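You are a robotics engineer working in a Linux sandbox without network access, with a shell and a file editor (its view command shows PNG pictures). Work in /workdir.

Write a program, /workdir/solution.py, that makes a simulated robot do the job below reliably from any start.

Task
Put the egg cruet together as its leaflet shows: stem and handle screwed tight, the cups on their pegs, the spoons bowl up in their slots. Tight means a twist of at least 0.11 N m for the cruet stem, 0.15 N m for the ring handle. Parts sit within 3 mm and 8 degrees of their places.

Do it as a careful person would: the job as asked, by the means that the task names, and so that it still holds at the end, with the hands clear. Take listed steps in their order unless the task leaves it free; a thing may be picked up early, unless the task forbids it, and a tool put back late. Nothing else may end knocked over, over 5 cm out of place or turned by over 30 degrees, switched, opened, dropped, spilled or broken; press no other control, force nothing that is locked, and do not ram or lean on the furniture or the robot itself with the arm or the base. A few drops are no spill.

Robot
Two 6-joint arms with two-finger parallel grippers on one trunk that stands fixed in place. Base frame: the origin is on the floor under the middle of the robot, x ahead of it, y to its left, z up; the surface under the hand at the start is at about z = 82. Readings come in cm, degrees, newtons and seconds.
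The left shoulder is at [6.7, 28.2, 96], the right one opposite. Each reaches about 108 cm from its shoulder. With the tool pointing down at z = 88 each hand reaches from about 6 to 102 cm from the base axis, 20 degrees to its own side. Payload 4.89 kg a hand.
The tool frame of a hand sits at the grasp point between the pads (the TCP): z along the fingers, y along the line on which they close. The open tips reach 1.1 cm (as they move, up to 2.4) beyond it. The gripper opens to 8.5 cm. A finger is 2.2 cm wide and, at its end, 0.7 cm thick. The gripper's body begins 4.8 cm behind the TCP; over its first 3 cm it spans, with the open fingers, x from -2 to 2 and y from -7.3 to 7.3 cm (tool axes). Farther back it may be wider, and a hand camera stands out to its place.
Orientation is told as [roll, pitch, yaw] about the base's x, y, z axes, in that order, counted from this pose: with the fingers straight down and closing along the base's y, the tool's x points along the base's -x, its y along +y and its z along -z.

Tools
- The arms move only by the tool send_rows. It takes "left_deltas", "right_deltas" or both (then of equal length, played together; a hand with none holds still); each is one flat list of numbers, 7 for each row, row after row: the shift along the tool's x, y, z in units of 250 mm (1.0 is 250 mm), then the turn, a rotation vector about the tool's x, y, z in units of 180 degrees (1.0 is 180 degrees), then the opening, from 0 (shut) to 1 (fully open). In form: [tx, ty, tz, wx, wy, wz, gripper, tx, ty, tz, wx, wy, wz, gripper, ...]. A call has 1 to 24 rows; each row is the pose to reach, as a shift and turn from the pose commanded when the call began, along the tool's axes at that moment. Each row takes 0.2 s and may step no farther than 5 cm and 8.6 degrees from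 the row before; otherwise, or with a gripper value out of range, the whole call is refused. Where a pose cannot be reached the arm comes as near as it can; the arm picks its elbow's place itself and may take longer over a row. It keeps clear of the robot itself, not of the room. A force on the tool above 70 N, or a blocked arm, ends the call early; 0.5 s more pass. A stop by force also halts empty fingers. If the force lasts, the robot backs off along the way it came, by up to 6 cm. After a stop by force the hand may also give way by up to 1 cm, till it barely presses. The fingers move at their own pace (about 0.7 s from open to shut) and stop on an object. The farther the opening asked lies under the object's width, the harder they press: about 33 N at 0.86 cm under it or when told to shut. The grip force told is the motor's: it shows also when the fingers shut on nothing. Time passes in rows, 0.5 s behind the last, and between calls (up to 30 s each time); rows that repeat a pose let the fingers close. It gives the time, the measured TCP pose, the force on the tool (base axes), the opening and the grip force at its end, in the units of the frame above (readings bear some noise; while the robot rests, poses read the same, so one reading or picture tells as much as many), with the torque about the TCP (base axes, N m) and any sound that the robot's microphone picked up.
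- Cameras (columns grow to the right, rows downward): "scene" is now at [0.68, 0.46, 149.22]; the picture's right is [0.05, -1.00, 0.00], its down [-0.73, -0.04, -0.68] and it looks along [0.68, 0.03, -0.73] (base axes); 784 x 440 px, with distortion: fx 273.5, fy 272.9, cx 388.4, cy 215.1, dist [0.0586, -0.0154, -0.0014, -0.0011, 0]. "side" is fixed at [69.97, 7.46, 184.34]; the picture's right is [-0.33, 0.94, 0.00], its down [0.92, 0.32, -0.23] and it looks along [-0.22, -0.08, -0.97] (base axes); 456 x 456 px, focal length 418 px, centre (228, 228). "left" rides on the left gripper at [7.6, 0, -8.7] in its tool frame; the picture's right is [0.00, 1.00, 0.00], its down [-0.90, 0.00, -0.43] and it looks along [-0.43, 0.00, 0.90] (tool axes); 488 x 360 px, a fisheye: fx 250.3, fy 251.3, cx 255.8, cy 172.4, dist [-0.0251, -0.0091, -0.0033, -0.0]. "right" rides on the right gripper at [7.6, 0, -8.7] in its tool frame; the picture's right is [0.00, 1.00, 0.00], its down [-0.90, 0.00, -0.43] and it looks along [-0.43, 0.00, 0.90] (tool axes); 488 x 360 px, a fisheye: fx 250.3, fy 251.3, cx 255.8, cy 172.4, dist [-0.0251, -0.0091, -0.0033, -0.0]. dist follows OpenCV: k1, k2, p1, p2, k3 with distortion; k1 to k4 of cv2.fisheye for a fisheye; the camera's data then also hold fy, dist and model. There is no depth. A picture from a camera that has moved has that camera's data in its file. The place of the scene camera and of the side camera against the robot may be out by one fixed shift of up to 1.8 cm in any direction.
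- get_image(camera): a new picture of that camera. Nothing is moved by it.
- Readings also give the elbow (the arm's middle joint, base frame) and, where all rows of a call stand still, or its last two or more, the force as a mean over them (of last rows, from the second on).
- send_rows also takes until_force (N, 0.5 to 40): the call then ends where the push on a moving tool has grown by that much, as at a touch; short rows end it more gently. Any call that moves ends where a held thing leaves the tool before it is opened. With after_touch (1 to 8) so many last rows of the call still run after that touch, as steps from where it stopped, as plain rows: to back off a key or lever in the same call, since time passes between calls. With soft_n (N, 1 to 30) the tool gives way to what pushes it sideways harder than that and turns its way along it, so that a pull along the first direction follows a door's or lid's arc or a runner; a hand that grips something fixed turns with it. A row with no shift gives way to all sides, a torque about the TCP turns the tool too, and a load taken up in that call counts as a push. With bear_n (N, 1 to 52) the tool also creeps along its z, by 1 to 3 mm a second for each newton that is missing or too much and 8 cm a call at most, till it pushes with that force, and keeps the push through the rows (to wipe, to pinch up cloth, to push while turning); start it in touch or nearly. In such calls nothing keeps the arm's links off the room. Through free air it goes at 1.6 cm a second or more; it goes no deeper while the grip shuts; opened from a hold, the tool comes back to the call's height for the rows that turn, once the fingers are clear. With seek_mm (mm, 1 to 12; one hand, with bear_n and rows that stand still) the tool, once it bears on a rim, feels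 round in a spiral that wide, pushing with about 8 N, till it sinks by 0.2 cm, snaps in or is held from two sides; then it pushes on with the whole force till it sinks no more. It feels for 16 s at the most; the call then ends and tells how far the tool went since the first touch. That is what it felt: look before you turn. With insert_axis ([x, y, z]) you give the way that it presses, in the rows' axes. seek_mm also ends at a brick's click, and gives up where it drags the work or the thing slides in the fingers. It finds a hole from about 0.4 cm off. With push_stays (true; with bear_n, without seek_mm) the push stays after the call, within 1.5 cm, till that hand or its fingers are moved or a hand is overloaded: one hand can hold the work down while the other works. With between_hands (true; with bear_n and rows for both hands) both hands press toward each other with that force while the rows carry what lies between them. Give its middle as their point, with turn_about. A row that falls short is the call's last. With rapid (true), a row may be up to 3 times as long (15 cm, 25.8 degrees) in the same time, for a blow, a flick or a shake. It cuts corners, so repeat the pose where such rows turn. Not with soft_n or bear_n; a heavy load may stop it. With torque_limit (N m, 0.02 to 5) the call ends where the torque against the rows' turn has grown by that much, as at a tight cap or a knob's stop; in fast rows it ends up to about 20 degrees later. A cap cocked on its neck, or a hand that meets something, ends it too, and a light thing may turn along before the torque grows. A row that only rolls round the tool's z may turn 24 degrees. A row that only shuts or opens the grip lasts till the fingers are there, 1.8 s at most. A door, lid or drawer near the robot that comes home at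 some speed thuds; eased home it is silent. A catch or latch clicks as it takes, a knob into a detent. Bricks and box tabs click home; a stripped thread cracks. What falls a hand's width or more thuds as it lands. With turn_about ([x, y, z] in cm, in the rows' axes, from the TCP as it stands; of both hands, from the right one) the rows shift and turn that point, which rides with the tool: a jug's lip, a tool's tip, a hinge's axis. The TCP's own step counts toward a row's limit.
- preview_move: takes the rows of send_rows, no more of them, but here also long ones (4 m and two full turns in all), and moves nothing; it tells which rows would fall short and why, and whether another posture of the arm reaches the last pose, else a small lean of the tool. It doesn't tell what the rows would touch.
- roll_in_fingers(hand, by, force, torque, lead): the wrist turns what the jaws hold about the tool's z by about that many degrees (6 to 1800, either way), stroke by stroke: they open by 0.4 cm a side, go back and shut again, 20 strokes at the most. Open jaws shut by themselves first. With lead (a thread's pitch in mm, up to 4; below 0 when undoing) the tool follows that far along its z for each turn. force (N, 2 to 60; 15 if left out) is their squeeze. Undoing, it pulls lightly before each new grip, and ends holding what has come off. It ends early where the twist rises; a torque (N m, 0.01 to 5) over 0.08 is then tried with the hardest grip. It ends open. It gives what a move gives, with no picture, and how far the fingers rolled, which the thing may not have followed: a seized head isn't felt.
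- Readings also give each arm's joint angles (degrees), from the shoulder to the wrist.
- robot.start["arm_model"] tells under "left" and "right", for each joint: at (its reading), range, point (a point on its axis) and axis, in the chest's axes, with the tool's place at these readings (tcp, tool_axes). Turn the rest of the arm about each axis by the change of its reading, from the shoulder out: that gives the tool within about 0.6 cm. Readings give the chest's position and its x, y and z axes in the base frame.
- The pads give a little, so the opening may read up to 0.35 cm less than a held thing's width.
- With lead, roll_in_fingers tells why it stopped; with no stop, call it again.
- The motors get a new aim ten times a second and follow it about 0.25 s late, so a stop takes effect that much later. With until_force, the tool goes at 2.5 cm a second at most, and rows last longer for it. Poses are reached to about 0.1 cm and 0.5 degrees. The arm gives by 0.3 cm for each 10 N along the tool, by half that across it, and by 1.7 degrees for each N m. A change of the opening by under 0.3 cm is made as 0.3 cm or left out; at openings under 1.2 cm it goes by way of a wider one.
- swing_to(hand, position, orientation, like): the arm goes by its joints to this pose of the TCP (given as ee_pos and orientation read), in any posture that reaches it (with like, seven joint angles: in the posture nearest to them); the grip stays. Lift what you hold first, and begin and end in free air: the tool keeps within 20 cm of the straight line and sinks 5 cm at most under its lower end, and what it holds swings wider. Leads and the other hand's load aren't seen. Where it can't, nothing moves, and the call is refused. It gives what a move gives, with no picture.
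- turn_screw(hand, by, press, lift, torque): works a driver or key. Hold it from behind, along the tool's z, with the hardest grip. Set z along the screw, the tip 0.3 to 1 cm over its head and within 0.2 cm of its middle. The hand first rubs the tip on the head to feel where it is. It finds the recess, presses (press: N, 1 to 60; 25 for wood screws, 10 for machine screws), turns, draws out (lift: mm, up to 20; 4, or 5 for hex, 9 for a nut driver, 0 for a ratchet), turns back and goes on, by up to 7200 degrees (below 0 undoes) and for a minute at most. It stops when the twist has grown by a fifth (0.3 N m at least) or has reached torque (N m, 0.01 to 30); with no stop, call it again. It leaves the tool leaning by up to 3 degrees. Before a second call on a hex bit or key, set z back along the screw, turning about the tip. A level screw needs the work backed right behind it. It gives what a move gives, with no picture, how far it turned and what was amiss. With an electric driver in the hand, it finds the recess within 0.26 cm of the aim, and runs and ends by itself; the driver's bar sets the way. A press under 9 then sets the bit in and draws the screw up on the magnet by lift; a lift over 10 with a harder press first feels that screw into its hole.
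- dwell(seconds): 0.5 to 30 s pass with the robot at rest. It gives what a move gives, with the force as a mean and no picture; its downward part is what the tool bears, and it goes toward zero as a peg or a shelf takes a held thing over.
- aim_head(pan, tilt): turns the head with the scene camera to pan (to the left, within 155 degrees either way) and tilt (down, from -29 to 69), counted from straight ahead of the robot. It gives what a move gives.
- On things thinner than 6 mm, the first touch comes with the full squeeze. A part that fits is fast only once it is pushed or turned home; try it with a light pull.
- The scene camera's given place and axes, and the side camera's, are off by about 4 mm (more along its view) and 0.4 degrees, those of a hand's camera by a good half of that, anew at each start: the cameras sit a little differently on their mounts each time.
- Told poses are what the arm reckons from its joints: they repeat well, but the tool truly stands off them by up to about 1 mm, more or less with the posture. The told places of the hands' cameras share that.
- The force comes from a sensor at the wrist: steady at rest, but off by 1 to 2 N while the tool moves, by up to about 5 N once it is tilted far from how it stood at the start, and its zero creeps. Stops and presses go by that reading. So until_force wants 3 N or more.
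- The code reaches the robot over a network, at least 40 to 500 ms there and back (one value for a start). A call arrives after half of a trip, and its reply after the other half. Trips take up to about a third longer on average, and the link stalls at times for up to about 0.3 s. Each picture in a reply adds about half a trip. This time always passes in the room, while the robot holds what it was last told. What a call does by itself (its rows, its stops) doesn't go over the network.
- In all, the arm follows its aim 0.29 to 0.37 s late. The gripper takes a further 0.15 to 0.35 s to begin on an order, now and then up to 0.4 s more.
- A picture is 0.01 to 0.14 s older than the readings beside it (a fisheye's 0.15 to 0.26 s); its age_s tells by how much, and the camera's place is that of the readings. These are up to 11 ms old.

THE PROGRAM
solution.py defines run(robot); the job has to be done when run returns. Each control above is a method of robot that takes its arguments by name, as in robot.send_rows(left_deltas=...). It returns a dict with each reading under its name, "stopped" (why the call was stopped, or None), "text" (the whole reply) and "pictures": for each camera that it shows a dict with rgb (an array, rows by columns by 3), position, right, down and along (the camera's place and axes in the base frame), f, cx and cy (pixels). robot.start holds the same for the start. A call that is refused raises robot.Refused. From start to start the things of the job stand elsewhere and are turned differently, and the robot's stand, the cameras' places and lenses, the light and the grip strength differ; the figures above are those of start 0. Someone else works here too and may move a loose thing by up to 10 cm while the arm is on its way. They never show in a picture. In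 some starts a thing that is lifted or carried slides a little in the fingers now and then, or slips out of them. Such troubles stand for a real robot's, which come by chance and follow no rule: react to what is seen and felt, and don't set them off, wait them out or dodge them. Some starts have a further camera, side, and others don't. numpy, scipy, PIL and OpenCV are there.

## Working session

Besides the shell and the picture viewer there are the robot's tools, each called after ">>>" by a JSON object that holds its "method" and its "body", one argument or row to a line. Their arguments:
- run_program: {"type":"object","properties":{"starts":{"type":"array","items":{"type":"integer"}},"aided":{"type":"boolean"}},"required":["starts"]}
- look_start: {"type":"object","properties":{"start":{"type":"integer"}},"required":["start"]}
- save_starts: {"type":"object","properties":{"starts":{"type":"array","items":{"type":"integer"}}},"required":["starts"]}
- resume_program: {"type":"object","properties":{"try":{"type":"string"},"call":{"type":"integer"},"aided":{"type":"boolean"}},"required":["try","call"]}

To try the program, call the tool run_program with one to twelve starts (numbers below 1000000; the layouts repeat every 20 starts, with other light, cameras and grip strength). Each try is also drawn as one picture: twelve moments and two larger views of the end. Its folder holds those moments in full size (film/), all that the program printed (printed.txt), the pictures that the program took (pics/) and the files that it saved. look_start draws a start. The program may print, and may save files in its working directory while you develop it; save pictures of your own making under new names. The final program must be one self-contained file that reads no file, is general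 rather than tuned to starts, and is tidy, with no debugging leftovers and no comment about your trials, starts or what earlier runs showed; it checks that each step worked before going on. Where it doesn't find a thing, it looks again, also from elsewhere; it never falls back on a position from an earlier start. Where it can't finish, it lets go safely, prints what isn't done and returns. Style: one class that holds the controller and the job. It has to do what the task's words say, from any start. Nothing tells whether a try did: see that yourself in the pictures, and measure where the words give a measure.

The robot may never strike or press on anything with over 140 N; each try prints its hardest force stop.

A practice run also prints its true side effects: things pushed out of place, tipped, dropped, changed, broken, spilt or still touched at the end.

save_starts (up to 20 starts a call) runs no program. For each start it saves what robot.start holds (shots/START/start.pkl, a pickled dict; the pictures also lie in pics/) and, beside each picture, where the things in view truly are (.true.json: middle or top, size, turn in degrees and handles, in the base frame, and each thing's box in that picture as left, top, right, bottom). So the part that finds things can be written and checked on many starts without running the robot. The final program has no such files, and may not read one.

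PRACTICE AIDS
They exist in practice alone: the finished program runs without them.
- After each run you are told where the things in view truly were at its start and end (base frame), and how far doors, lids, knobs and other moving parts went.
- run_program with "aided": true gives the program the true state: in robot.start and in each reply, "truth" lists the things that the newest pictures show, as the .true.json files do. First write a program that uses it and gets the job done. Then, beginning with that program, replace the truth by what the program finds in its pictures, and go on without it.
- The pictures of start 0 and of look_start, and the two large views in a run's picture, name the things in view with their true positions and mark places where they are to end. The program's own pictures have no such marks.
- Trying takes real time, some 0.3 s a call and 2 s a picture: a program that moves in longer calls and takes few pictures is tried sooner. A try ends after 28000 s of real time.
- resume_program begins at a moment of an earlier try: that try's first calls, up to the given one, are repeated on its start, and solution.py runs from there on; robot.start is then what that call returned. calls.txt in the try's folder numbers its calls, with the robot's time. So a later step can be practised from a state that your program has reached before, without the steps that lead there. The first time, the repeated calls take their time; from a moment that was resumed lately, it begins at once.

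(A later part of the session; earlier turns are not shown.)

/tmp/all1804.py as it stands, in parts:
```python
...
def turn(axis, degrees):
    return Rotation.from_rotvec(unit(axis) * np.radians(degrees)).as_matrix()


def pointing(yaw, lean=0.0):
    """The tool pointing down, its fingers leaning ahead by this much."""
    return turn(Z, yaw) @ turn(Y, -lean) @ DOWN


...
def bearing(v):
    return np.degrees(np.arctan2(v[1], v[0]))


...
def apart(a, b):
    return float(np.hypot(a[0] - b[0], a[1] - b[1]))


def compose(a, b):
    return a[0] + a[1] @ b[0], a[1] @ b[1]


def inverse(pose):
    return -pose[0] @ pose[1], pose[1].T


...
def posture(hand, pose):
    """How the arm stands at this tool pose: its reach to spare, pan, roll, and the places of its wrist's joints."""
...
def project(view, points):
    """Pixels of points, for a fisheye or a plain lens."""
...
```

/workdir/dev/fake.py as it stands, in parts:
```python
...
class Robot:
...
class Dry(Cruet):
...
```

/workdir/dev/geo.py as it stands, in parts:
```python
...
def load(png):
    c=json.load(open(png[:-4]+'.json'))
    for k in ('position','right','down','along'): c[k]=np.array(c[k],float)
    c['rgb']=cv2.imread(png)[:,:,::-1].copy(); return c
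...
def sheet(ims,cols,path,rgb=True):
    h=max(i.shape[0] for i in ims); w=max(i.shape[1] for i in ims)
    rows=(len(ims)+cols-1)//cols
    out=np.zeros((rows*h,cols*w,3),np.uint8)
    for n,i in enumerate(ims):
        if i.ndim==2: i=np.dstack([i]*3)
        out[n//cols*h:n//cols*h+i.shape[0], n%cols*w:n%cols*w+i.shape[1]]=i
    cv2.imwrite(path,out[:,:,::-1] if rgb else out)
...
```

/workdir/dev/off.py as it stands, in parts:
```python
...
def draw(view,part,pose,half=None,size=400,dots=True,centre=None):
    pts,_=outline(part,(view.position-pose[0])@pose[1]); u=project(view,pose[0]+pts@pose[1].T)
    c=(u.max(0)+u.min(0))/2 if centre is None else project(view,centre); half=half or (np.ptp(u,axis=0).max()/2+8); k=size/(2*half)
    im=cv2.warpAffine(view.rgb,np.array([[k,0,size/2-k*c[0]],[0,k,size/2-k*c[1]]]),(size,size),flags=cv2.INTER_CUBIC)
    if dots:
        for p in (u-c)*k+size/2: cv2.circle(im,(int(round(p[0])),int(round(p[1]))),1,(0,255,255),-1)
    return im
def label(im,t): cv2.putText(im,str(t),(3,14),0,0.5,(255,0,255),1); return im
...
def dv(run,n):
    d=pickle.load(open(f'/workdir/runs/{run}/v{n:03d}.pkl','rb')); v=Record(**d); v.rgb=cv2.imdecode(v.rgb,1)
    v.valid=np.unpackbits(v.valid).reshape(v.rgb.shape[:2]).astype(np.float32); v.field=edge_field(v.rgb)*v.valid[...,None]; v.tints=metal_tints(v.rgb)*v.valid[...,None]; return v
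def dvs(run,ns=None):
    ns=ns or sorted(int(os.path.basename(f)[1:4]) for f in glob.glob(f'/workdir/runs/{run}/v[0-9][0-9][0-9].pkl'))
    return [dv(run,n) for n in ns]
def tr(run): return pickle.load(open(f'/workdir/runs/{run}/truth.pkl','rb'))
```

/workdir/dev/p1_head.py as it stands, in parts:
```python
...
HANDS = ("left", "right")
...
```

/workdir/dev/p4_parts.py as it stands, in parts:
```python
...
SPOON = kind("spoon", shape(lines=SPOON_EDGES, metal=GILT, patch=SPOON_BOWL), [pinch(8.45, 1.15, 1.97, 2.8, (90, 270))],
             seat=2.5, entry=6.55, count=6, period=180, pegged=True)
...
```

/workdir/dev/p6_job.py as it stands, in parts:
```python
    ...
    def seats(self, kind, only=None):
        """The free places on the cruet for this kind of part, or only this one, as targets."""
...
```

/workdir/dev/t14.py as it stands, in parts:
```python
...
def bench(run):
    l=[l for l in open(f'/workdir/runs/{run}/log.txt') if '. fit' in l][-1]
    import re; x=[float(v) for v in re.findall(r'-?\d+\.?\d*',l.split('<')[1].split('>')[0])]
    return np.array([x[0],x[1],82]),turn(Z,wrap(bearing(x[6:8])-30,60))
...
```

```bash
cd /workdir; P='^(> (carry|hunt|inspect|rake)|\. (TRUE (lost|confirm)|like|found|shown|base|TEXT)|!! fetch)'; dev/L 019_105 620 1100 "$P" 120 | head -60
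```

```text
> inspect t=648
. shown cup 5 [0.03 0.6 0.82]
. shown cup 4 [0.52 0.56 0.73]
. shown cup 1 [0.75 0.21 0.32]
. shown cup 3 [0.55 0.75 0.51]
. shown cup 0 [0.31 0.22 0.75]
. shown cup 2 [0.76 0.63 0.08]
. base moved [-0.05 -0.07 0.] turned -0.2 None
> carry t=662 {hand=right part=spoon@<[62.76 10.05 83.6] x[-0.05 1. 0.]>
. likeness 0.63 last 0.96
. TRUE confirm spoon true-model [0.15 0.05 0.01] tilt 0/0 yaw -87.0/93
. shown spoon 2 [0.74]
> carry t=692 {hand=right part=spoon@<[62.51 14.07 83.6] x[-0.05 1. 0.]>
. likeness 0.53 last 0.85
. TRUE confirm spoon true-model [0.17 -0.06 0.01] tilt 0/0 yaw -87.0/93
. shown spoon 5 [0.77]
> carry t=724 {hand=right part=spoon@<[62.36 18.06 83.6] x[-0.05 1. 0.]>
. likeness 0.60 last 0.94
. TRUE confirm spoon true-model [0.11 -0.05 0.01] tilt 0/0 yaw -87.0/93
. shown spoon 3 [0.72]
> carry t=752 {hand=right part=spoon@<[62.14 22.08 83.6] x[-0.05 1. 0.]>
. likeness 0.53 last 0.86
. TRUE confirm spoon true-model [0.01 -0.03 0.01] tilt 0/0 yaw -87.0/93
. shown spoon 4 [0.78]
> carry t=781 {hand=right part=spoon@<[61.92 26.07 83.6] x[-0.05 1. 0.]>
. likeness 0.42 last 0.55
. TRUE confirm spoon true-model [0.23 -0.01 0.01] tilt 0/0 yaw -87.0/93
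. shown spoon 0 [0.77]
> carry t=816 {hand=right part=spoon@<[61.74 30.07 83.6] x[-0.05 1. 0.]>
. TRUE lost spoon true-model [-0.24 -0.47 0.01] tilt 0/0 yaw -87.0/93
!! fetch Setback the spoon is not where it was
> hunt t=826 spoon
. found 0.63 off 0.25 spoon@<[61.26 29.62 83.54] x[-0.05 1. 0.]>
> carry t=841 {hand=right part=spoon@<[61.26 29.62 83.54] x[-0.05 1. 0.]>
. likeness 0.69 last 0.69
. TRUE confirm spoon true-model [0.26 -0.02 0.07] tilt 0/0 yaw -87.0/93
. shown spoon 1 [0.6]
> inspect t=871
. shown spoon 2 [0.36 0 0.48]
. shown spoon 5 [0.27 0.58 0.28]
. shown spoon 4 [0.45 0.02 0.87]
. shown spoon 0 [0.34 0.49 0.17]
. shown spoon 3 [0 0.24 0.]
. shown cup 5 [0.04 0.54 0.79]
. shown cup 4 [0.49 0.64 0.72]
. shown cup 1 [0.73 0.11 0.24]
. shown cup 3 [0.55 0.7 0.56]
. shown cup 0 [0.22 0.04 0.78]
. shown cup 2 [0.77 0.6 0.1]
. shown spoon 1 [0.26 0.45 0.57]
. base moved [-0.01 0.01 -0.] turned 0.1 None
> hunt t=879 spoon
```

```bash
cd /workdir; P='^(> (carry|hunt|inspect|rake)|\. (TRUE (lost|confirm)|found|shown|base|TEXT)|!! fetch)'; dev/L 019_106 650 1010 "$P" 120 | grep -v cup | head -40; echo; dev/L 019_111 600 1010 "$P" 120 | grep -v cup | head -40
```

```text
> inspect t=714
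. base moved [0.07 -0.13 0.] turned -0.5 None
> carry t=730 {hand=right part=spoon@<[67.02 9.86 83.6] x[-0.01 1. 0.]>
. TRUE confirm spoon true-model [0.13 0 0.01] tilt 0/0 yaw -89.0/91
. shown spoon 2 [0.68]
> carry t=759 {hand=right part=spoon@<[66.97 13.86 83.6] x[-0.01 1. 0.]>
. TRUE confirm spoon true-model [0.06 0.01 0.01] tilt 0/0 yaw -89.0/91
. shown spoon 5 [1.]
> carry t=793 {hand=right part=spoon@<[66.91 17.88 83.6] x[-0.01 1. 0.]>
. TRUE confirm spoon true-model [0.08 0.02 0.01] tilt 0/0 yaw -89.0/91
. shown spoon 3 [0.85]
> carry t=833 {hand=right part=spoon@<[66.89 21.88 83.6] x[-0.01 1. 0.]>
. TRUE confirm spoon true-model [0.13 0 0.01] tilt 0/0 yaw -89.0/91
. shown spoon 4 [0.7]
> carry t=864 {hand=right part=spoon@<[66.85 25.88 83.6] x[-0.01 1. 0.]>
. TRUE confirm spoon true-model [0.19 -0.18 0.01] tilt 0/0 yaw -89.0/91
. shown spoon 0 [0.44]
> carry t=898 {hand=left part=spoon@<[66.84 29.91 83.6] x[-0.01 1. 0.]>
. TRUE confirm spoon true-model [0.06 0 0.01] tilt 0/0 yaw -90.0/91
. shown spoon 1 [0.84]
> inspect t=940
. shown spoon 2 [0.73 0 0.61]
. shown spoon 5 [0.21 0.66 0.39]
. shown spoon 0 [0.33 0.48 0.25]
. shown spoon 3 [0.03 0.24 0.]
. shown spoon 4 [0.4 0.18 0.65]
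. shown spoon 1 [0.38 0.68 0.53]
. base moved [-0.02 0.01 0.] turned 0.1 None
> hunt t=957 spoon
. found 0.46 off 8.30 spoon@<[62.26 16.11 82.42] z[-0.15 -0.99 0.04] x[0.95 -0.16 -0.26]>
> rake t=1000 spoon@<[62.26 16.11 82.42] z[-0.15 -0.99 0.04] x[0.95 -0.16 -0.26]>

> inspect t=678
. base moved [-0.09 -0.15 0.] turned -0.6 None
> carry t=689 {hand=right part=spoon@<[61.07 9.63 83.6] x[-0.05 1. 0.]>
. TRUE confirm spoon true-model [0.07 0.05 0.01] tilt 0/0 yaw -87.0/93
. shown spoon 3 [0.73]
> carry t=718 {hand=right part=spoon@<[60.85 13.64 83.6] x[-0.05 1. 0.]>
. TRUE confirm spoon true-model [0.08 0.06 0.01] tilt 0/0 yaw -87.0/93
. shown spoon 5 [0.57]
> carry t=747 {hand=left part=spoon@<[60.62 17.66 83.6] x[-0.05 1. 0.]>
. TRUE confirm spoon true-model [0.12 0.03 0.01] tilt 0/0 yaw -87.0/93
. shown spoon 1 [0.72]
> carry t=791 {hand=right part=spoon@<[60.4 21.64 83.6] x[-0.05 1. 0.]>
. TRUE confirm spoon true-model [0.05 0.06 0.01] tilt 0/0 yaw -87.0/93
. shown spoon 4 [0.76]
> carry t=832 {hand=left part=spoon@<[60.21 25.65 83.6] x[-0.05 1. 0.]>
. TRUE confirm spoon true-model [0.11 0.06 0.01] tilt 0/0 yaw -87.0/93
. shown spoon 2 [0.7]
> carry t=872 {hand=right part=spoon@<[60.02 29.65 83.6] x[-0.05 1. 0.]>
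. TRUE lost spoon true-model [0.18 -0.05 0.01] tilt 0/0 yaw -87.0/93
!! fetch Setback the spoon is not where it was
> hunt t=888 spoon
. found 0.57 off 0.22 spoon@<[60.02 29.62 83.49] x[-0.03 1. 0.]>
> carry t=902 {hand=right part=spoon@<[57.42 -7.56 85.9] x[-0.03 1. 0.]>
. TRUE lost spoon true-model [-0.12 -0.04 0.11] tilt 0/0 yaw -88.0/92
!! fetch Setback the spoon is not where it was
> inspect t=915
. shown spoon 2 [0.64 0.01 0.51]
. shown spoon 4 [0.53 0.07 0.86]
. shown spoon 1 [0.37 0.47 0.48]
. shown spoon 5 [0.44 0.65 0.18]
. base moved [-0.01 0.03 0.] turned 0.0 None
> carry t=930 {hand=left part=spoon@<[60.02 29.62 83.49] x[-0.03 1. 0.]>
. TRUE confirm spoon true-model [0.05 -0.05 0.12] tilt 0/0 yaw -87.0/92
```

```bash
cd /workdir; dev/L 019_105 871 880 'view' 60 | grep '^\. view'; dev/L 019_111 872 916 '^\. (view|fit|t=)|carry' 170
```

```text
. view 114 right
. view 115 right
. view 116 right
. t=872.0 l n=3 [57.32 -1.62 98.68] [0.1 -30.8 -57.7] F [0.4 -0.4 -0.2] Tz 0.0 w 2.84
. view 110 left
> carry t=872 {hand=right part=spoon@<[60.02 29.65 83.6] x[-0.05 1. 0.]>
. t=876.2 l n=16 [41.48 59.89 111.93] [0.0 0.0 0.2] F [0.4 -1.5 0.3] Tz -0.01 w 2.84
. t=881.5 r n=22 [60.42 27.67 100.4] [0.3 -12.2 113.5] F [0.6 -0.2 -0.3] Tz 0.01 w 8.52
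. view 111 right
. t=884.7 r n=12 [56.88 29.62 96.78] [-0.5 29.8 -176.9] F [0.5 0.4 -1.0] Tz -0.04 w 2.8
. view 112 right
. fit [view111,view112] <[59.84 29.98 83.81] x[-0.1 1. 0.]> moved [-0.19 0.33 0.21] score 0.11 [0.08 0.14]
!! carry Setback the spoon is not where it was
. t=887.5 r n=6 {until_force: 10} [54.41 29.41 101.1] [-0.5 29.8 -177.0] F [0.5 0.2 -2.0] Tz -0.04 w 2.8
. t=893.1 r n=24 [42.64 -56.48 111.54] [0.3 -1.0 7.6] F [0.2 0.8 -0.4] Tz -0.03 w 2.8
. t=894.2 r n=2 [42.21 -60.11 111.93] [0.1 0.4 0.5] F [-0.3 0.3 -0.9] Tz 0.0 w 2.8
. t=896.7 l n=9 [57.35 32.84 99.62] [0.1 0.1 -54.8] F [-0.2 0.0 0.8] Tz -0.01 w 8.52
. view 113 left
. t=899.4 l n=9 [55.69 29.58 99.59] [0.1 -0.1 0.2] F [0.1 -0.2 0.8] Tz -0.01 w 8.52
. view 114 left
. t=902.0 l n=9 [57.38 26.34 99.62] [0.1 0.1 55.4] F [-0.4 -0.2 0.3] Tz -0.02 w 8.52
. view 115 left
> carry t=902 {hand=right part=spoon@<[57.42 -7.56 85.9] x[-0.03 1. 0.]>
. t=905.3 l n=10 [41.43 59.87 111.91] [-0.1 0.1 0.6] F [0.6 -0.8 0.1] Tz -0.01 w 8.52
. t=909.2 r n=16 [58.09 -9.62 106.45] [0.4 -0.6 112.1] F [-0.7 -0.1 -0.1] Tz -0.02 w 8.52
. view 116 right
. t=912.5 r n=12 [54.56 -7.56 98.93] [-0.2 29.4 -178.0] F [-0.1 -0.2 -1.6] Tz -0.01 w 2.8
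. view 117 right
. fit [view116,view117] <[57.15 -8.21 85.99] x[-0.03 1. 0.]> moved [-0.28 -0.65 0.09] score 0.10 [0.1 0.09]
!! carry Setback the spoon is not where it was
. t=915.3 r n=5 {until_force: 10} [52.09 -7.71 103.27] [-0.2 29.4 -178.0] F [0.3 -0.3 -2.2] Tz -0.02 w 2.8
```

```bash
cd /workdir/dev; cat geo.py | grep -A12 'def sheet'; python3 - <<'E'
from off import *
V=dvs('019_start105',[114,115,116])+dvs('019_start111',[111,112,117])
im=np.vstack([np.hstack([v.rgb for v in V[:3]]),np.hstack([v.rgb for v in V[3:]])])
cv2.imwrite('/workdir/v/a.png',im[...,::-1])
E
```

```text
def sheet(ims,cols,path,rgb=True):
    h=max(i.shape[0] for i in ims); w=max(i.shape[1] for i in ims)
    rows=(len(ims)+cols-1)//cols
    out=np.zeros((rows*h,cols*w,3),np.uint8)
    for n,i in enumerate(ims):
        if i.ndim==2: i=np.dstack([i]*3)
        out[n//cols*h:n//cols*h+i.shape[0], n%cols*w:n%cols*w+i.shape[1]]=i
    cv2.imwrite(path,out[:,:,::-1] if rgb else out)
def plane(c,o,ex,ey,w,h,ppc=60,grid=1.0):
    """picture of the plane through o; ex to the right, ey up; w,h = (min,max)"""
    xs=np.arange(w[0],w[1],1/ppc); ys=np.arange(h[1],h[0],-1/ppc)
    X,Y=np.meshgrid(xs,ys)
    uv=project(c,np.asarray(o,float)+X[...,None]*np.asarray(ex,float)+Y[...,None]*np.asarray(ey,float)).astype(np.float32)
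```

View /workdir/v/a.png

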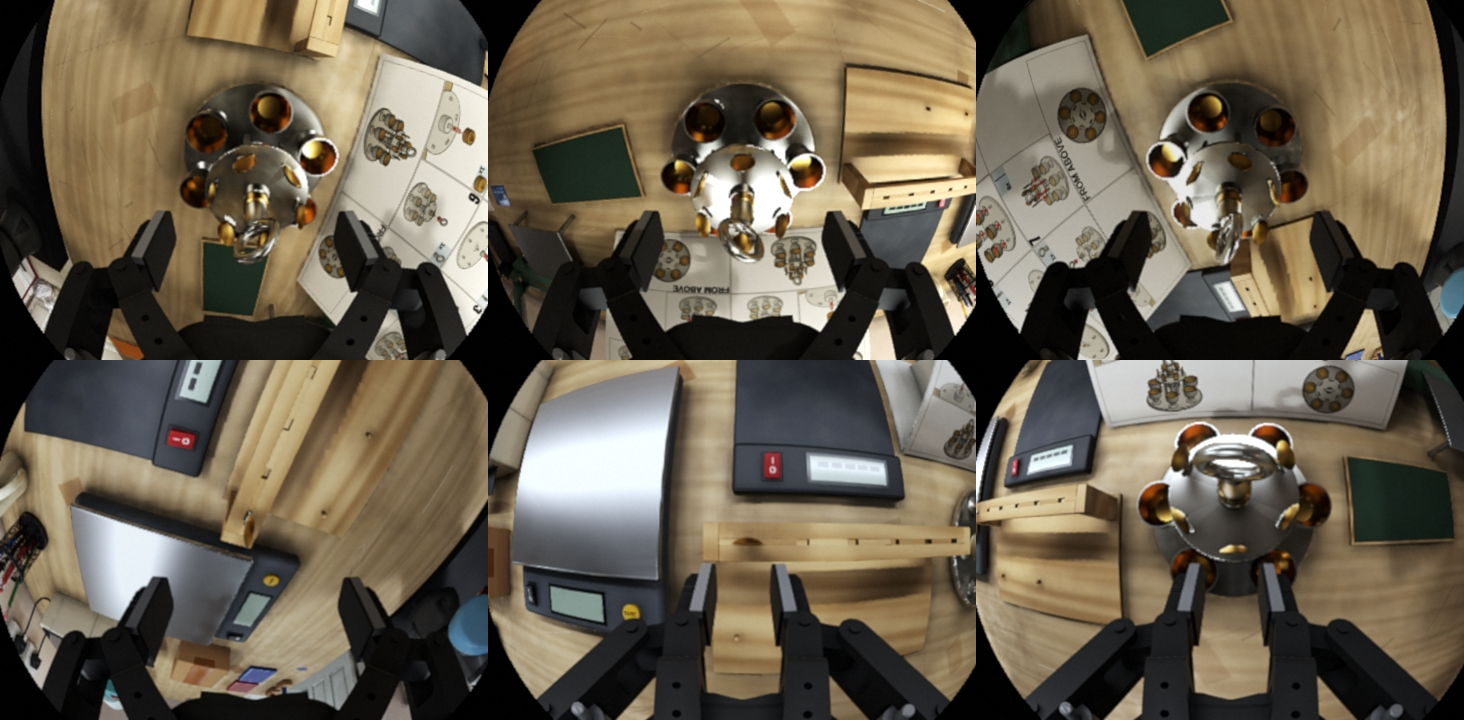

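```bash
cd /workdir/dev; cat > t30.py <<'E'
from fake import *
import fake
R=[os.path.basename(r) for r in sorted(glob.glob('/workdir/runs/01[67]_*'))]
for run in sorted(R,key=lambda r:int(r[9:])%20):
    S=pickle.load(open(f'/workdir/runs/{run}/stock.pkl','rb')); r=Robot(S['state']); c=Dry(r); c.base,c.bench,c.fixtures=S['base'],S['bench'],S['fixtures']
    o='%2d %s'%(int(run[9:])%20,c.bench[0][:2])
    for hand in HANDS:
        o+=' |'+hand[0]
        T=sorted([t for t in c.seats(SPOON) if t[0]==hand],key=lambda t:bearing(t[2][1][:,1]))
        for _,seat,t in T:
            az=bearing(t[1][:,1])
            if abs(az)>95: continue
            p=(t[0]+Z*(9.7+8.0),pointing(az+180)); a=posture(hand,p); o+=' %4.0f:%4.1f/%4.0f'%(az,a.spare,a.roll)
    sp=sorted([p for n,p in S['parts'] if n=='spoon'],key=lambda p:p[0][1])
    o+=' rack r %s'%np.round([posture('right',(p[0]+Z*17.7,pointing(0,10))).spare for p in (sp[0],sp[-1])])
    print(o)
E
python3 t30.py
```

```text
 0 [61.5 -2.3] |l  -59:10.8/ 150    1:11.4/-153   61:14.5/ -95 |r  -59:16.7/ 100    1:13.7/ 158   61:13.4/-145 rack r [10. -4.]
 1 [ 65.4 -21.1] |l  -61:-3.7/ 157   -1:-2.8/-145   59: 0.6/ -86 |r  -62:20.6/ 115   -2:18.1/ 172   58:18.6/-131 rack r [18.  6.]
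 2 [ 67.7 -13.2] |l  -56:-0.2/ 158    4: 0.7/-145   64: 4.1/ -86 |r  -56:16.0/ 114    4:13.4/ 171   64:14.0/-132 rack r [12.  1.]
 3 [ 62.8 -27.1] |l  -66:-6.4/ 157   -6:-5.6/-146   54:-2.2/ -87 |r  -66:24.2/ 116   -6:21.7/ 173   54:22.2/-131 rack r [21.  9.]
 4 [ 65.2 -11. ] |l  -67: 3.1/ 147   -7: 3.4/-156   53: 6.6/ -97 |r  -67:18.0/ 100   -7:15.0/ 158   53:14.7/-145 rack r [11. -4.]
 5 [60.8 -7. ] |l  -57: 8.4/ 156    3: 9.3/-147   63:12.6/ -89 |r  -57:19.3/ 106    3:16.5/ 163   63:16.5/-140 rack r [13. -1.]
 6 [64.3 -7.1] |l  -60: 6.0/ 152    0: 6.6/-151   60: 9.8/ -92 |r  -60:16.7/ 104    0:13.8/ 162   60:13.8/-141 rack r [10. -4.]
 7 [77.3 -8.3] |l  -59:-4.1/ 149    1:-3.8/-154   61:-0.6/ -95 |r  -59: 6.5/ 108    1: 3.7/ 166   61: 4.0/-136 rack r [ 3. -9.]
 8 [60.4 -9.5] |l  -58: 7.1/ 157    2: 8.1/-146   62:11.4/ -87 |r  -57:20.7/ 107    3:17.9/ 165   63:18.0/-138 rack r [15.  1.]
 9 [64.6 -5.5] |l  -53: 6.7/ 157    7: 7.6/-146   67:10.9/ -87 |r  -53:15.4/ 109    7:12.7/ 167   67:13.0/-136 rack r [10. -3.]
10 [ 61.1 -19.4] |l  -61: 0.1/ 159   -1: 1.1/-144   59: 4.5/ -85 |r  -61:23.6/ 113   -1:21.1/ 170   59:21.4/-133 rack r [22.  8.]
11 [61.2 -7.2] |l  -57: 8.0/ 155    3: 8.8/-148   63:12.1/ -89 |r  -57:19.0/ 106    3:16.2/ 164   63:16.2/-140 rack r [15.  0.]
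12 [68.  -2.9] |l  -55: 5.7/ 152    5: 6.4/-150   65: 9.6/ -92 |r  -55:11.7/ 106    5: 8.8/ 164   65: 9.0/-138 rack r [ 6. -7.]
13 [68.3 -9.3] |l  -61: 1.9/ 150   -1: 2.4/-153   59: 5.6/ -94 |r  -61:14.5/ 105   -1:11.6/ 163   59:11.6/-140 rack r [ 9. -4.]
14 [78.3 -7.1] |l  -65:-4.1/ 142   -5:-4.1/-161   55:-1.2/-102 |r  -65: 5.6/ 102   -5: 2.6/ 160   55: 2.5/-143 rack r [ -1. -15.]
15 [80.3 -7.1] |l  -58:-5.8/ 148    2:-5.5/-154   62:-2.3/ -95 |r  -58: 3.4/ 109    2: 0.6/ 167   62: 1.1/-135 rack r [ -1. -13.]
16 [ 59.3 -23. ] |l  -64:-1.3/ 159   -4:-0.3/-144   56: 3.1/ -85 |r  -64:26.2/ 114   -4:23.7/ 171   56:24.1/-132 rack r [24. 10.]
17 [68.9 -5.7] |l  -54: 3.5/ 154    6: 4.3/-148   66: 7.6/ -90 |r  -54:12.1/ 110    6: 9.4/ 167   66: 9.8/-136 rack r [ 9. -4.]
18 [ 58.1 -16.6] |l  -62: 3.9/ 157   -2: 4.8/-145   58: 8.2/ -87 |r  -62:25.3/ 109   -2:22.6/ 166   58:22.7/-138 rack r [20.  6.]
19 [67.2 -1.3] |l  -54: 7.1/ 152    6: 7.8/-151   66:11.0/ -92 |r  -54:11.5/ 106    6: 8.6/ 164   66: 8.8/-139 rack r [ 6. -8.]
```

```bash
cd /workdir; P='^(> (carry|hunt|inspect|rake|set_aside)|\. (TRUE (lost|confirm)|found|shown|base|TEXT)|!! fetch)'; dev/L 019_101 600 1400 "$P" 120 | grep -v cup | head -60; dev/L 019_111 930 1700 "$P" 120 | grep -v cup | head -60
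```

```text
> inspect t=619
. base moved [-0.16 0.07 0.] turned 0.0 None
> carry t=628 {hand=right part=spoon@<[67.26 -4.57 83.6] x[0.07 1. 0.]>
. TRUE confirm spoon true-model [0.15 -0.02 0.01] tilt 0/0 yaw -94.0/86
!! fetch Setback the spoon does not go onto its seat
> set_aside t=719 {hand=right part=spoon@<[67.25 -4.48 83.6] x[0.07 1. 0.]> grasp={pinch={height=8.45} spin=270 lean=0 s
> inspect t=731
. base moved [0.03 0 0.] turned 0.1 None
> carry t=744 {hand=right part=spoon@<[67.5 -0.58 83.6] x[0.07 1. 0.]>
. TRUE confirm spoon true-model [0.25 -0.1 0.01] tilt 0/0 yaw -94.0/86
. shown spoon 3 [0.67]
> carry t=771 {hand=right part=spoon@<[67.79 3.4 83.6] x[0.07 1. 0.]>
. TRUE confirm spoon true-model [0.14 -0.13 0.01] tilt 0/0 yaw -94.0/86
. shown spoon 1 [0.76]
> carry t=799 {hand=right part=spoon@<[68.06 7.39 83.6] x[0.07 1. 0.]>
. TRUE confirm spoon true-model [0.09 -0.12 0.01] tilt 0/0 yaw -94.0/86
. shown spoon 2 [0.55]
> carry t=830 {hand=right part=spoon@<[68.34 11.42 83.6] x[0.07 1. 0.]>
. TRUE confirm spoon true-model [0.23 -0.12 0.01] tilt 0/0 yaw -94.0/86
. shown spoon 5 [0.2]
> inspect t=862
. shown spoon 1 [0.5 0 0.46]
. shown spoon 5 [0.52 0.33 0.17]
. shown spoon 2 [0.2 0.98 0.2]
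. shown spoon 3 [0.39 0.2 0.56]
. base moved [0 0 -0.] turned -0.0 None
> carry t=871 {hand=right part=spoon@<[68.66 15.44 83.6] x[0.07 1. 0.]>
. TRUE confirm spoon true-model [0.15 -0.1 0.01] tilt 0/0 yaw -94.0/86
. shown spoon 4 [0.67]
> hunt t=902 spoon
. found 0.49 off 0.33 spoon@<[47.87 -9.32 83.11] z[-0.5 0.86 -0.04] x[-0.67 -0.36 0.65]>
> rake t=949 spoon@<[47.87 -9.32 83.11] z[-0.5 0.86 -0.04] x[-0.67 -0.36 0.65]>
. TRUE confirm spoon true-model [0.27 0.07 -0.01] tilt 85/90 yaw -57.0/-149
> hunt t=977 spoon
. found 0.48 off 8.67 spoon@<[55.46 2.73 83.56] z[-0.13 -0.99 -0.08] x[0.96 -0.14 0.26]>
> carry t=1022 {hand=right part=spoon@<[55.46 2.73 83.56] z[-0.13 -0.99 -0.08] x[0.96 -0.14 0.26]>
. TRUE confirm spoon true-model [-7.69 -4.35 -0.61] tilt 85/93 yaw -52.0/-12
!! fetch Setback the fingers missed the spoon
> hunt t=1045 spoon
. found 0.58 off 0.78 spoon@<[50.63 -10.19 81.88] z[-0.64 0.77 0.01] x[-0.5 -0.43 0.75]>
> rake t=1102 spoon@<[50.63 -10.19 81.88] z[-0.64 0.77 0.01] x[-0.5 -0.43 0.75]>
. TRUE confirm spoon true-model [-0.13 -0.08 0.51] tilt 85/89 yaw -52.0/-139
. found 0.73 off 0.23 spoon@<[51.58 -13.35 82.34] z[-0.34 0.94 0.02] x[-0.91 -0.33 0.24]>
> carry t=1132 {hand=right part=spoon@<[51.58 -13.35 82.34] z[-0.34 0.94 0.02] x[-0.91 -0.33 0.24]>
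. TRUE confirm spoon true-model [-0.03 0.07 -0.02] tilt 89/88 yaw 20.0/-159
!! fetch Setback stopped in row 6 (right hand): the held thing left the tool; the commanded pose is now the measured one
> hunt t=1156 spoon
. found 0.97 off 0.09 spoon@<[49.84 -6.1 82.39] z[0.14 -0.99 -0.03] x[0.99 0.14 0.07]>
> carry t=1181 {hand=left part=spoon@<[63.44 -17.67 85.9] x[0.88 0.48 0.]>
. TRUE confirm spoon true-model [0.07 -0.09 0.11] tilt 0/0 yaw -151.0/28
. shown spoon 0 [0.8]
> carry t=1212 {hand=right part=spoon@<[49.84 -6.1 82.39] z[0.14 -0.99 -0.03] x[0.99 0.14 0.07]>
. TRUE confirm spoon true-model [0.02 0.07 -0.1] tilt 89/93 yaw 7.0/8
. TEXT right hand out of reach approached as far as the arm can: row 17 (row 17: joint 5 at its end (1 is at the shoulde
!! fetch Setback the right hand fell short
> set_aside t=1235 {hand=right part=spoon@<[49.9 -6.13 82.6] z[0.13 -0.99 -0.06] x[0.99 0.14 -0.]> grasp={pinch={height=
> inspect t=1246
. shown spoon 0 [0.39 0.49 0.38]
. shown spoon 5 [0.48 0.33 0.15]
. shown spoon 4 [0.66 0.73 0.36]
. shown spoon 2 [0.64 0.01 0.51]
. shown spoon 4 [0.53 0.07 0.86]
. shown spoon 1 [0.37 0.47 0.48]
. shown spoon 5 [0.44 0.65 0.18]
. base moved [-0.01 0.03 0.] turned 0.0 None
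> carry t=930 {hand=left part=spoon@<[60.02 29.62 83.49] x[-0.03 1. 0.]>
. TRUE confirm spoon true-model [0.05 -0.05 0.12] tilt 0/0 yaw -87.0/92
!! fetch Setback the spoon does not go onto its seat
> set_aside t=1064 {hand=left part=spoon@<[60.15 29.65 83.49] x[-0.03 1. 0.]> grasp={pinch={height=8.45} spin=270 lean=1
> inspect t=1076
. shown spoon 2 [0.65 0 0.47]
. shown spoon 4 [0.58 0.07 0.72]
. shown spoon 1 [0.37 0.51 0.46]
. shown spoon 5 [0.42 0.49 0.17]
. base moved [-0.03 -0.03 0.] turned 0.1 None
> hunt t=1090 spoon
. found 0.88 off 0.08 spoon@<[40.01 -1.58 82.13] z[0.87 0.5 0.01] x[-0.5 0.86 0.07]>
. found 0.58 off 6.75 spoon@<[48.77 11.53 81.96] z[-0.14 -0.99 0.03] x[0.99 -0.14 0.1]>
> rake t=1116 spoon@<[40.01 -1.58 82.13] z[0.87 0.5 0.01] x[-0.5 0.86 0.07]>
. TRUE confirm spoon true-model [0.02 0.08 0.14] tilt 89/89 yaw -60.0/120
> carry t=1149 {hand=left part=spoon@<[59.17 -4.23 85.9] x[0.85 0.53 0.]>
. TRUE confirm spoon true-model [0.05 -0.13 0.11] tilt 0/0 yaw -148.0/32
!! fetch Setback the spoon does not go onto its seat
> set_aside t=1255 {hand=left part=spoon@<[58.95 -4.17 85.9] x[0.85 0.53 0.]> grasp={pinch={height=8.45} spin=270 lean=1
> inspect t=1267
. shown spoon 4 [0.55 0.11 0.66]
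. shown spoon 1 [0.38 0.46 0.4]
. shown spoon 5 [0.34 0.49 0.16]
. base moved [0.02 0.02 0.] turned -0.1 None
> carry t=1281 {hand=right part=spoon@<[48.77 11.53 81.96] z[-0.14 -0.99 0.03] x[0.99 -0.14 0.1]>
. TRUE confirm spoon true-model [-3.44 -6.08 0.08] tilt 89/89 yaw -60.0/-3
!! fetch Setback the fingers missed the spoon
> hunt t=1302 spoon
. found 0.85 off 0.10 spoon@<[39.98 -1.59 82.23] z[0.86 0.5 0.] x[-0.5 0.86 0.09]>
. found 0.55 off 2.54 spoon@<[44.08 -5.21 82.07] z[0.42 0.91 0.] x[-0.91 0.42 0.]>
. found 0.49 off 7.11 spoon@<[50.74 11.02 82.3] z[-0.35 -0.94 -0.03] x[0.79 -0.31 0.53]>
> rake t=1360 spoon@<[44.08 -5.21 82.07] z[0.42 0.91 0.] x[-0.91 0.42 0.]>
. TRUE confirm spoon true-model [-2.38 2.05 0.06] tilt 89/89 yaw -59.0/160
. found 0.92 off 0.45 spoon@<[42. -6.23 81.64] z[0 -1. 0.02] x[0.99 0 0.12]>
> carry t=1394 {hand=left part=spoon@<[42. -6.23 81.64] z[0 -1. 0.02] x[0.99 0 0.12]>
. TRUE confirm spoon true-model [-0.11 -0.02 0.48] tilt 89/88 yaw 0.0/-0
!! fetch Setback the spoon does not go onto its seat
> set_aside t=1519 {hand=left part=spoon@<[42.03 -6.2 81.53] z[0 -1. 0.04] x[1. 0 0.01]> grasp={pinch={height=8.45} spin
> inspect t=1531
. shown spoon 4 [0.53 0.1 0.68]
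. shown spoon 1 [0.38 0.51 0.41]
. shown spoon 5 [0.27 0.36 0.19]
. base moved [0.01 -0.04 -0.] turned -0.0 None
> carry t=1545 {hand=right part=spoon@<[39.98 -1.59 82.23] z[0.86 0.5 0.] x[-0.5 0.86 0.09]>
. TRUE confirm spoon true-model [-0.08 0.07 0.11] tilt 89/90 yaw -59.0/120
!! fetch Setback the fingers missed the spoon
> carry t=1564 {hand=left part=spoon@<[50.74 11.02 82.3] z[-0.35 -0.94 -0.03] x[0.79 -0.31 0.53]>
. TRUE confirm spoon true-model [-4.71 -5.15 0.26] tilt 89/94 yaw -56.0/-26
!! fetch Setback the fingers met something at the spoon
> hunt t=1583 spoon
. found 0.69 off 0.09 spoon@<[39.6 -1.02 82.12] z[0.84 0.55 0.02] x[-0.55 0.84 0.02]>
. found 0.50 off 6.30 spoon@<[54.27 5.69 82.8] z[-0.98 -0.22 0.02] x[0.22 -0.96 0.15]>
. found 0.48 off 6.60 spoon@<[48.47 12.28 82.5] z[-0.26 -0.97 -0.01] x[0.82 -0.22 0.52]>
> carry t=1625 {hand=left part=spoon@<[54.27 5.69 82.8] z[-0.98 -0.22 0.02] x[0.22 -0.96 0.15]>
. TRUE confirm spoon true-model [-5.91 -2.77 -0.93] tilt 89/88 yaw -56.0/-76
```

```bash
cd /workdir; dev/L 019_101 628 720 '^\. (TRUE hold|t=.*until|view)' 130 | head -50;  dev/L 019_101 640 652 '^\. (fit)' 150 | head -8
```

```text
. view 84 right
. view 85 right
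. t=638.2 r n=9 {until_force: 5} [67.24 -4.46 92.73] [0.0 0.2 -4.0] F [-0.2 0.0 0.5] Tz 0.0 w 2.8
. view 86 right
. TRUE hold0 spoon true-model [0.26 -0.08 0.26] tilt 5/0 yaw -31.0/149
. TRUE hold1 spoon true-model [0.24 -0.12 0.05] tilt 5/1 yaw -31.0/149
. t=648.3 r n=23 {until_force: 4} [63.15 -24.32 101.45] [-0.5 1.0 58.5] F [-0.3 0.3 1.1] Tz 0.01 w 1.96 STOP3 force
. view 87 right
. TRUE hold0 spoon true-model [0.25 -0.18 0.05] tilt 5/0 yaw -31.0/148
. TRUE hold1 spoon true-model [0.22 -0.29 0.12] tilt 5/2 yaw -31.0/149
. t=652.1 r n=23 {until_force: 4} [63.15 -24.39 101.44] [-0.6 2.8 58.5] F [-0.5 0.1 1.1] Tz 0.01 w 1.96 STOP5 force
. view 88 right
. TRUE hold0 spoon true-model [0.26 -0.28 0.06] tilt 6/0 yaw -31.0/149
. TRUE hold1 spoon true-model [0.32 -0.18 0.07] tilt 6/2 yaw -31.0/148
. t=656.1 r n=23 {until_force: 4} [63.25 -24.28 101.45] [-0.9 1.2 58.5] F [-0.6 0.3 0.2] Tz 0.02 w 1.96 STOP5 force
. view 89 right
. TRUE hold0 spoon true-model [0.26 -0.2 0.08] tilt 6/0 yaw -31.0/149
. TRUE hold1 spoon true-model [0.18 -0.32 0.06] tilt 6/2 yaw -31.0/149
. t=660.3 r n=23 {until_force: 4} [63.2 -24.31 101.44] [-0.8 3.5 58.5] F [-0.5 -0.1 0.5] Tz 0.03 w 1.96 STOP6 force
. view 90 right
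. TRUE hold0 spoon true-model [0.21 -0.34 0.06] tilt 7/0 yaw -31.0/149
. TRUE hold1 spoon true-model [0.3 -0.26 0.08] tilt 7/2 yaw -31.0/149
. t=664.3 r n=23 {until_force: 4} [62.99 -24.44 101.42] [-1.3 1.7 58.5] F [-0.3 -0.1 0.8] Tz 0.02 w 1.96 STOP5 force
. view 91 right
. TRUE hold0 spoon true-model [0.33 -0.24 0.16] tilt 6/0 yaw -31.0/149
. TRUE hold1 spoon true-model [0.22 -0.36 0.11] tilt 6/3 yaw -31.0/149
. t=668.3 r n=23 {until_force: 4} [63.25 -24.17 101.42] [-0.7 4.1 58.5] F [-0.7 -0.3 0.8] Tz 0.0 w 1.96 STOP5 force
. view 92 right
. TRUE hold0 spoon true-model [0.15 -0.41 0.05] tilt 7/0 yaw -31.0/149
. TRUE hold1 spoon true-model [0.15 -0.41 0.05] tilt 7/0 yaw -31.0/149
. t=672.5 r n=23 {until_force: 4} [63.19 -24.39 101.4] [-0.7 4.1 58.5] F [-0.1 -0.6 0.9] Tz 0.01 w 1.96 STOP6 force
. view 93 right
. TRUE hold0 spoon true-model [0.22 -0.41 0.08] tilt 7/0 yaw -31.0/149
. TRUE hold1 spoon true-model [0.29 -0.31 0.1] tilt 7/2 yaw -31.0/149
. t=676.5 r n=23 {until_force: 4} [63.07 -24.22 101.42] [-1.0 2.3 58.5] F [-0.3 -0.1 1.1] Tz 0.0 w 1.96 STOP5 force
. view 94 right
. TRUE hold0 spoon true-model [0.22 -0.32 0.06] tilt 7/0 yaw -31.0/149
. TRUE hold1 spoon true-model [0.2 -0.33 0.08] tilt 7/0 yaw -31.0/149
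. t=684.1 r n=23 {until_force: 4} [63.0 -24.58 101.45] [-1.0 2.3 58.5] F [0.0 0.2 0.7] Tz 0.02 w 1.96 STOP6 force
. view 95 right
. TRUE hold0 spoon true-model [0.28 -0.31 0.12] tilt 7/0 yaw -31.0/149
. TRUE hold1 spoon true-model [0.3 -0.27 0.1] tilt 7/1 yaw -31.0/149
. t=691.5 r n=23 {until_force: 4} [63.27 -24.23 101.43] [-0.8 1.9 58.5] F [-0.3 0.0 0.8] Tz 0.03 w 1.96 STOP5 force
. view 96 right
. TRUE hold0 spoon true-model [0.24 -0.23 0.09] tilt 6/0 yaw -31.0/149
. TRUE hold1 spoon true-model [0.17 -0.37 0.07] tilt 6/3 yaw -31.0/149
. t=700.6 r n=23 {until_force: 4} [63.05 -24.47 101.41] [-1.0 4.2 58.5] F [-0.3 -0.1 0.6] Tz 0.02 w 1.96 STOP6 force
. view 97 right
. TRUE hold0 spoon true-model [0.13 -0.41 0.12] tilt 8/0 yaw -31.0/149
. TRUE hold1 spoon true-model [0.16 -0.35 0.09] tilt 8/1 yaw -31.0/149
. fit [view86] <[63.3 -24.1 94.26] z[-0.01 -0.02 1.] x[-0.85 0.52 0.]> moved [0.05 0.11 0.21] score 0.26 [0.26]
. fit [view86] <[63.4 -23.96 93.58] z[-0.02 -0.03 1.] x[-0.85 0.52 -0.]> moved [0.15 0.26 0.03] score 0.14 [0.14]
. fit [view86] <[63.41 -23.94 92.95] z[-0.02 -0.03 1.] x[-0.85 0.52 -0.]> moved [0.16 0.27 -0.1] score 0.05 [0.05]
. fit [view86] <[63.3 -24.07 92.52] z[-0.01 -0.02 1.] x[-0.85 0.52 0.]> moved [0.05 0.15 -0.03] score 0.15 [0.15]
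. fit [view86] <[62.94 -24.62 92.1] z[0.03 0.04 1.] x[-0.85 0.52 0.]> moved [-0.31 -0.41 0.05] score 0.13 [0.13]
. fit [view86] <[65.22 -21.03 92.1] x[-0.53 -0.85 0.]> moved [0 -0.01 0.] score 0.46 [0.46]
. fit [view87] <[63.2 -24.04 93.9] z[0 -0.03 1.] x[-0.85 0.52 0.01]> moved [0.07 0.29 -0.06] score 0.13 [0.13]
. fit [view87] <[63.25 -23.96 93.81] z[-0.01 -0.04 1.] x[-0.85 0.52 0.01]> moved [0.12 0.37 0.35] score 0.11 [0.11]
```

```bash
cd /workdir; dev/L 019_111 930 985 '^\. (TRUE hold|t=.*until|view)' 130 | head -16; cd dev; cat > t31.py <<'E'
from off import *
ims=[]
for run,ns in (('019_start101',[86,88,99,109,114,118]),('019_start111',[123,124,126,130,134,136])):
    for n in ns:
        while not os.path.exists(f'/workdir/runs/{run}/h{n:03d}.pkl'): n+=1
        v=dv(run,n); name,pinch,hold=pickle.load(open(f'/workdir/runs/{run}/h{n:03d}.pkl','rb')); pose=compose(v.tool,inverse(hold))
        ims.append(label(draw(v,SPOON.look,pose,half=65,size=330,dots=False),n))
sheet(ims,4,'/workdir/v/a.png')
E
python3 t31.py
```

```text
. view 120 right
. view 121 left
. view 122 left
. t=944.9 l n=9 {until_force: 5} [59.58 29.63 93.18] [0.1 -10.0 2.0] F [-0.6 -1.1 0.6] Tz 0.01 w 2.84
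. view 123 left
. TRUE hold0 spoon true-model [-0.02 0.08 0.47] tilt 1/1 yaw -87.0/92
. TRUE hold1 spoon true-model [0.06 0.04 0.16] tilt 1/1 yaw -87.0/92
. t=962.4 l n=23 {until_force: 4} [56.75 -7.43 98.08] [-0.3 -11.1 2.2] F [-0.6 -1.5 1.5] Tz 0.03 w 1.8 STOP14 force
. view 124 left
. TRUE hold0 spoon true-model [-0.6 -0.11 3.32] tilt 13/0 yaw -88.0/92
. TRUE hold1 spoon true-model [-0.58 0.03 3.11] tilt 13/2 yaw -88.0/92
. t=968.6 l n=23 {until_force: 4} [56.64 -7.62 98.02] [1.8 -11.5 1.8] F [-0.2 -1.6 1.6] Tz 0.03 w 1.8 STOP14 force
. view 125 left
. TRUE hold0 spoon true-model [-0.59 -0.02 3.12] tilt 13/0 yaw -88.0/92
. TRUE hold1 spoon true-model [-0.64 -0.04 3.31] tilt 13/1 yaw -88.0/92
. t=979.7 l n=23 {until_force: 4} [56.88 -7.33 98.17] [1.4 -10.9 1.9] F [-0.5 -1.3 1.9] Tz 0.01 w 1.8 STOP14 force
```

View /workdir/v/a.png

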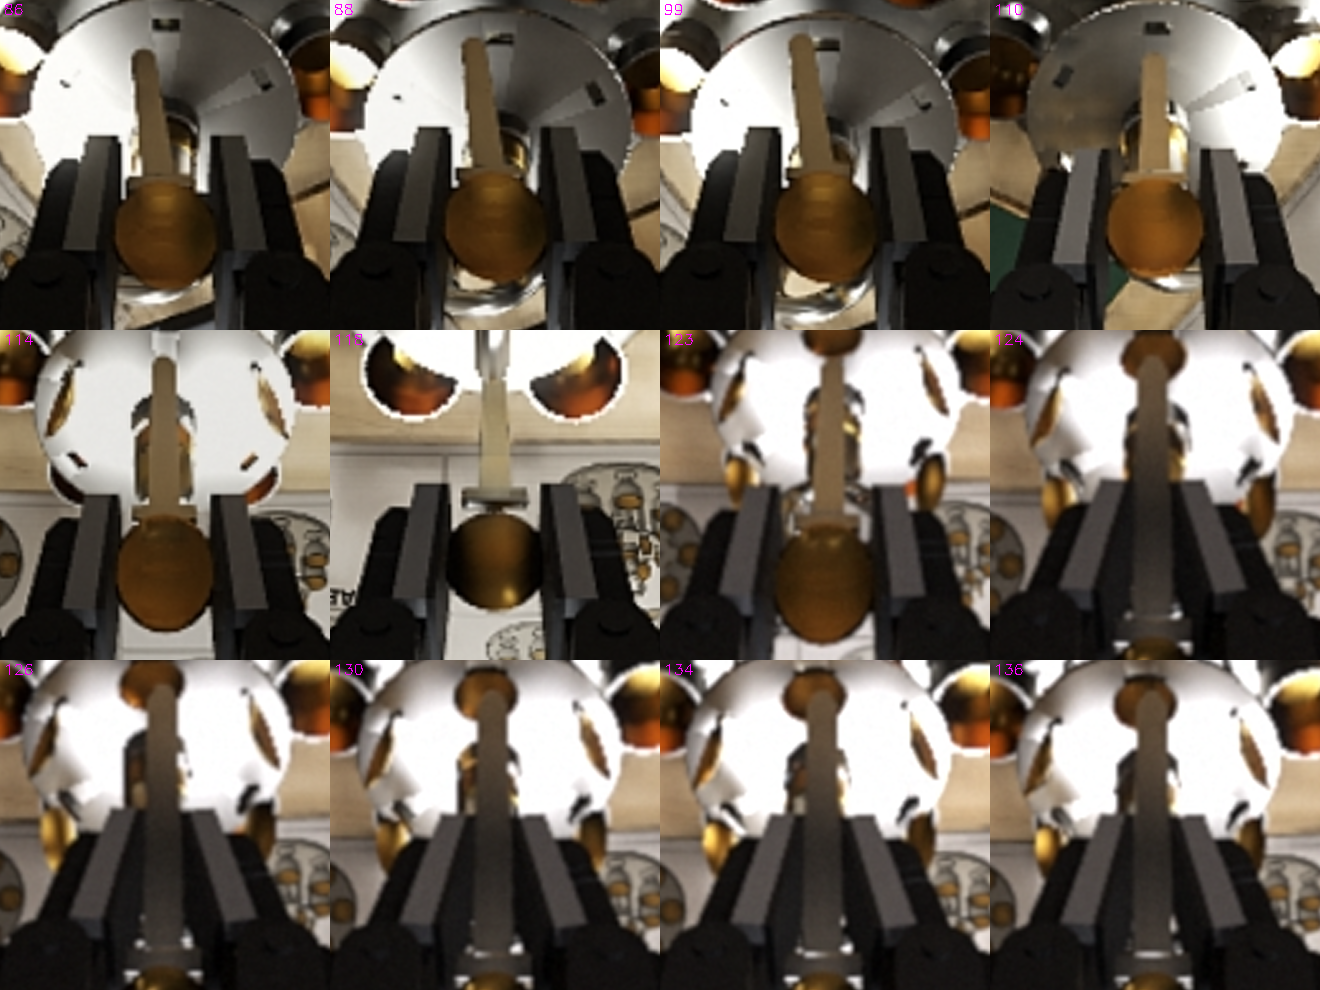

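```bash
cd /workdir/dev; cat > t32.py <<'E'
from off import *
print([t for t in tr('019_start105') if t['name'] in('egg spoon','ring handle')][::6])
ims=[]
v=dv('019_start101',114); 
for t in v.truth:
    if t['name']=='egg spoon' and abs(t['centre'][2]-91)<.1 and len(ims)<2: ims.append(draw(v,SPOON.look,(np.array(t['centre'])-5.05*Z,turn(Z,t['yaw'])),half=24,size=300,dots=False,centre=np.array(t['centre'])+3.2*Z))
for run,ns in (('019_start111',range(138,237)),('019_start101',range(125,200))):
  last=None
  for n in ns:
    v=dv(run,n)
    for t in v.truth or []:
        c=np.array(t['centre'])
        if t['name']=='egg spoon' and c[2]<83.2 and np.linalg.norm(c-v.position)<19.5 and (last is None or apart(c,last)>1) and len(ims)<12:
            u=project(v,c)
            if 80<u[0]<400 and 50<u[1]<260:
                last=c; print(run,n,t); ims.append(label(draw(v,SPOON.look,(c,np.eye(3)),half=85,size=300,dots=False,centre=c),n))
sheet(ims,4,'/workdir/v/a.png')
E
python3 t32.py
```

```text
[{'name': 'egg spoon', 'centre': [61.9, 30.0, 88.6], 'size': [2.0, 0.4, 10.1], 'yaw': -87.0, 'tilt': 0, 'foot_top_z': [83.6, 93.7]}, {'name': 'ring handle', 'centre': [50.9, 22.0, 83.8], 'size': [4.2, 1.9, 5.8], 'yaw': 60.0, 'tilt': 90, 'foot_top_z': [82.2, 85.4]}]
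019_start111 144 {'name': 'egg spoon', 'centre': [44.3, 1.0, 82.2], 'size': [2.0, 0.4, 10.1], 'yaw': -60.0, 'tilt': 89, 'foot_top_z': [81.9, 82.4]}
019_start111 195 {'name': 'egg spoon', 'centre': [41.9, -11.2, 82.2], 'size': [2.0, 0.4, 10.1], 'yaw': 0.0, 'tilt': 89, 'foot_top_z': [81.9, 82.4]}
019_start111 216 {'name': 'egg spoon', 'centre': [44.3, 1.0, 82.2], 'size': [2.0, 0.4, 10.1], 'yaw': -59.0, 'tilt': 89, 'foot_top_z': [81.9, 82.4]}
019_start101 134 {'name': 'egg spoon', 'centre': [45.6, -4.9, 82.7], 'size': [2.0, 0.4, 10.1], 'yaw': -57.0, 'tilt': 85, 'foot_top_z': [81.3, 84.1]}
019_start101 142 {'name': 'egg spoon', 'centre': [47.3, -6.5, 82.7], 'size': [2.0, 0.4, 10.1], 'yaw': -52.0, 'tilt': 85, 'foot_top_z': [81.3, 84.1]}
019_start101 177 {'name': 'egg spoon', 'centre': [49.9, -8.6, 82.2], 'size': [2.0, 0.4, 10.1], 'yaw': 20.0, 'tilt': 89, 'foot_top_z': [81.9, 82.4]}
019_start101 193 {'name': 'egg spoon', 'centre': [50.6, -11.0, 82.2], 'size': [2.0, 0.4, 10.1], 'yaw': 7.0, 'tilt': 89, 'foot_top_z': [81.9, 82.4]}
```

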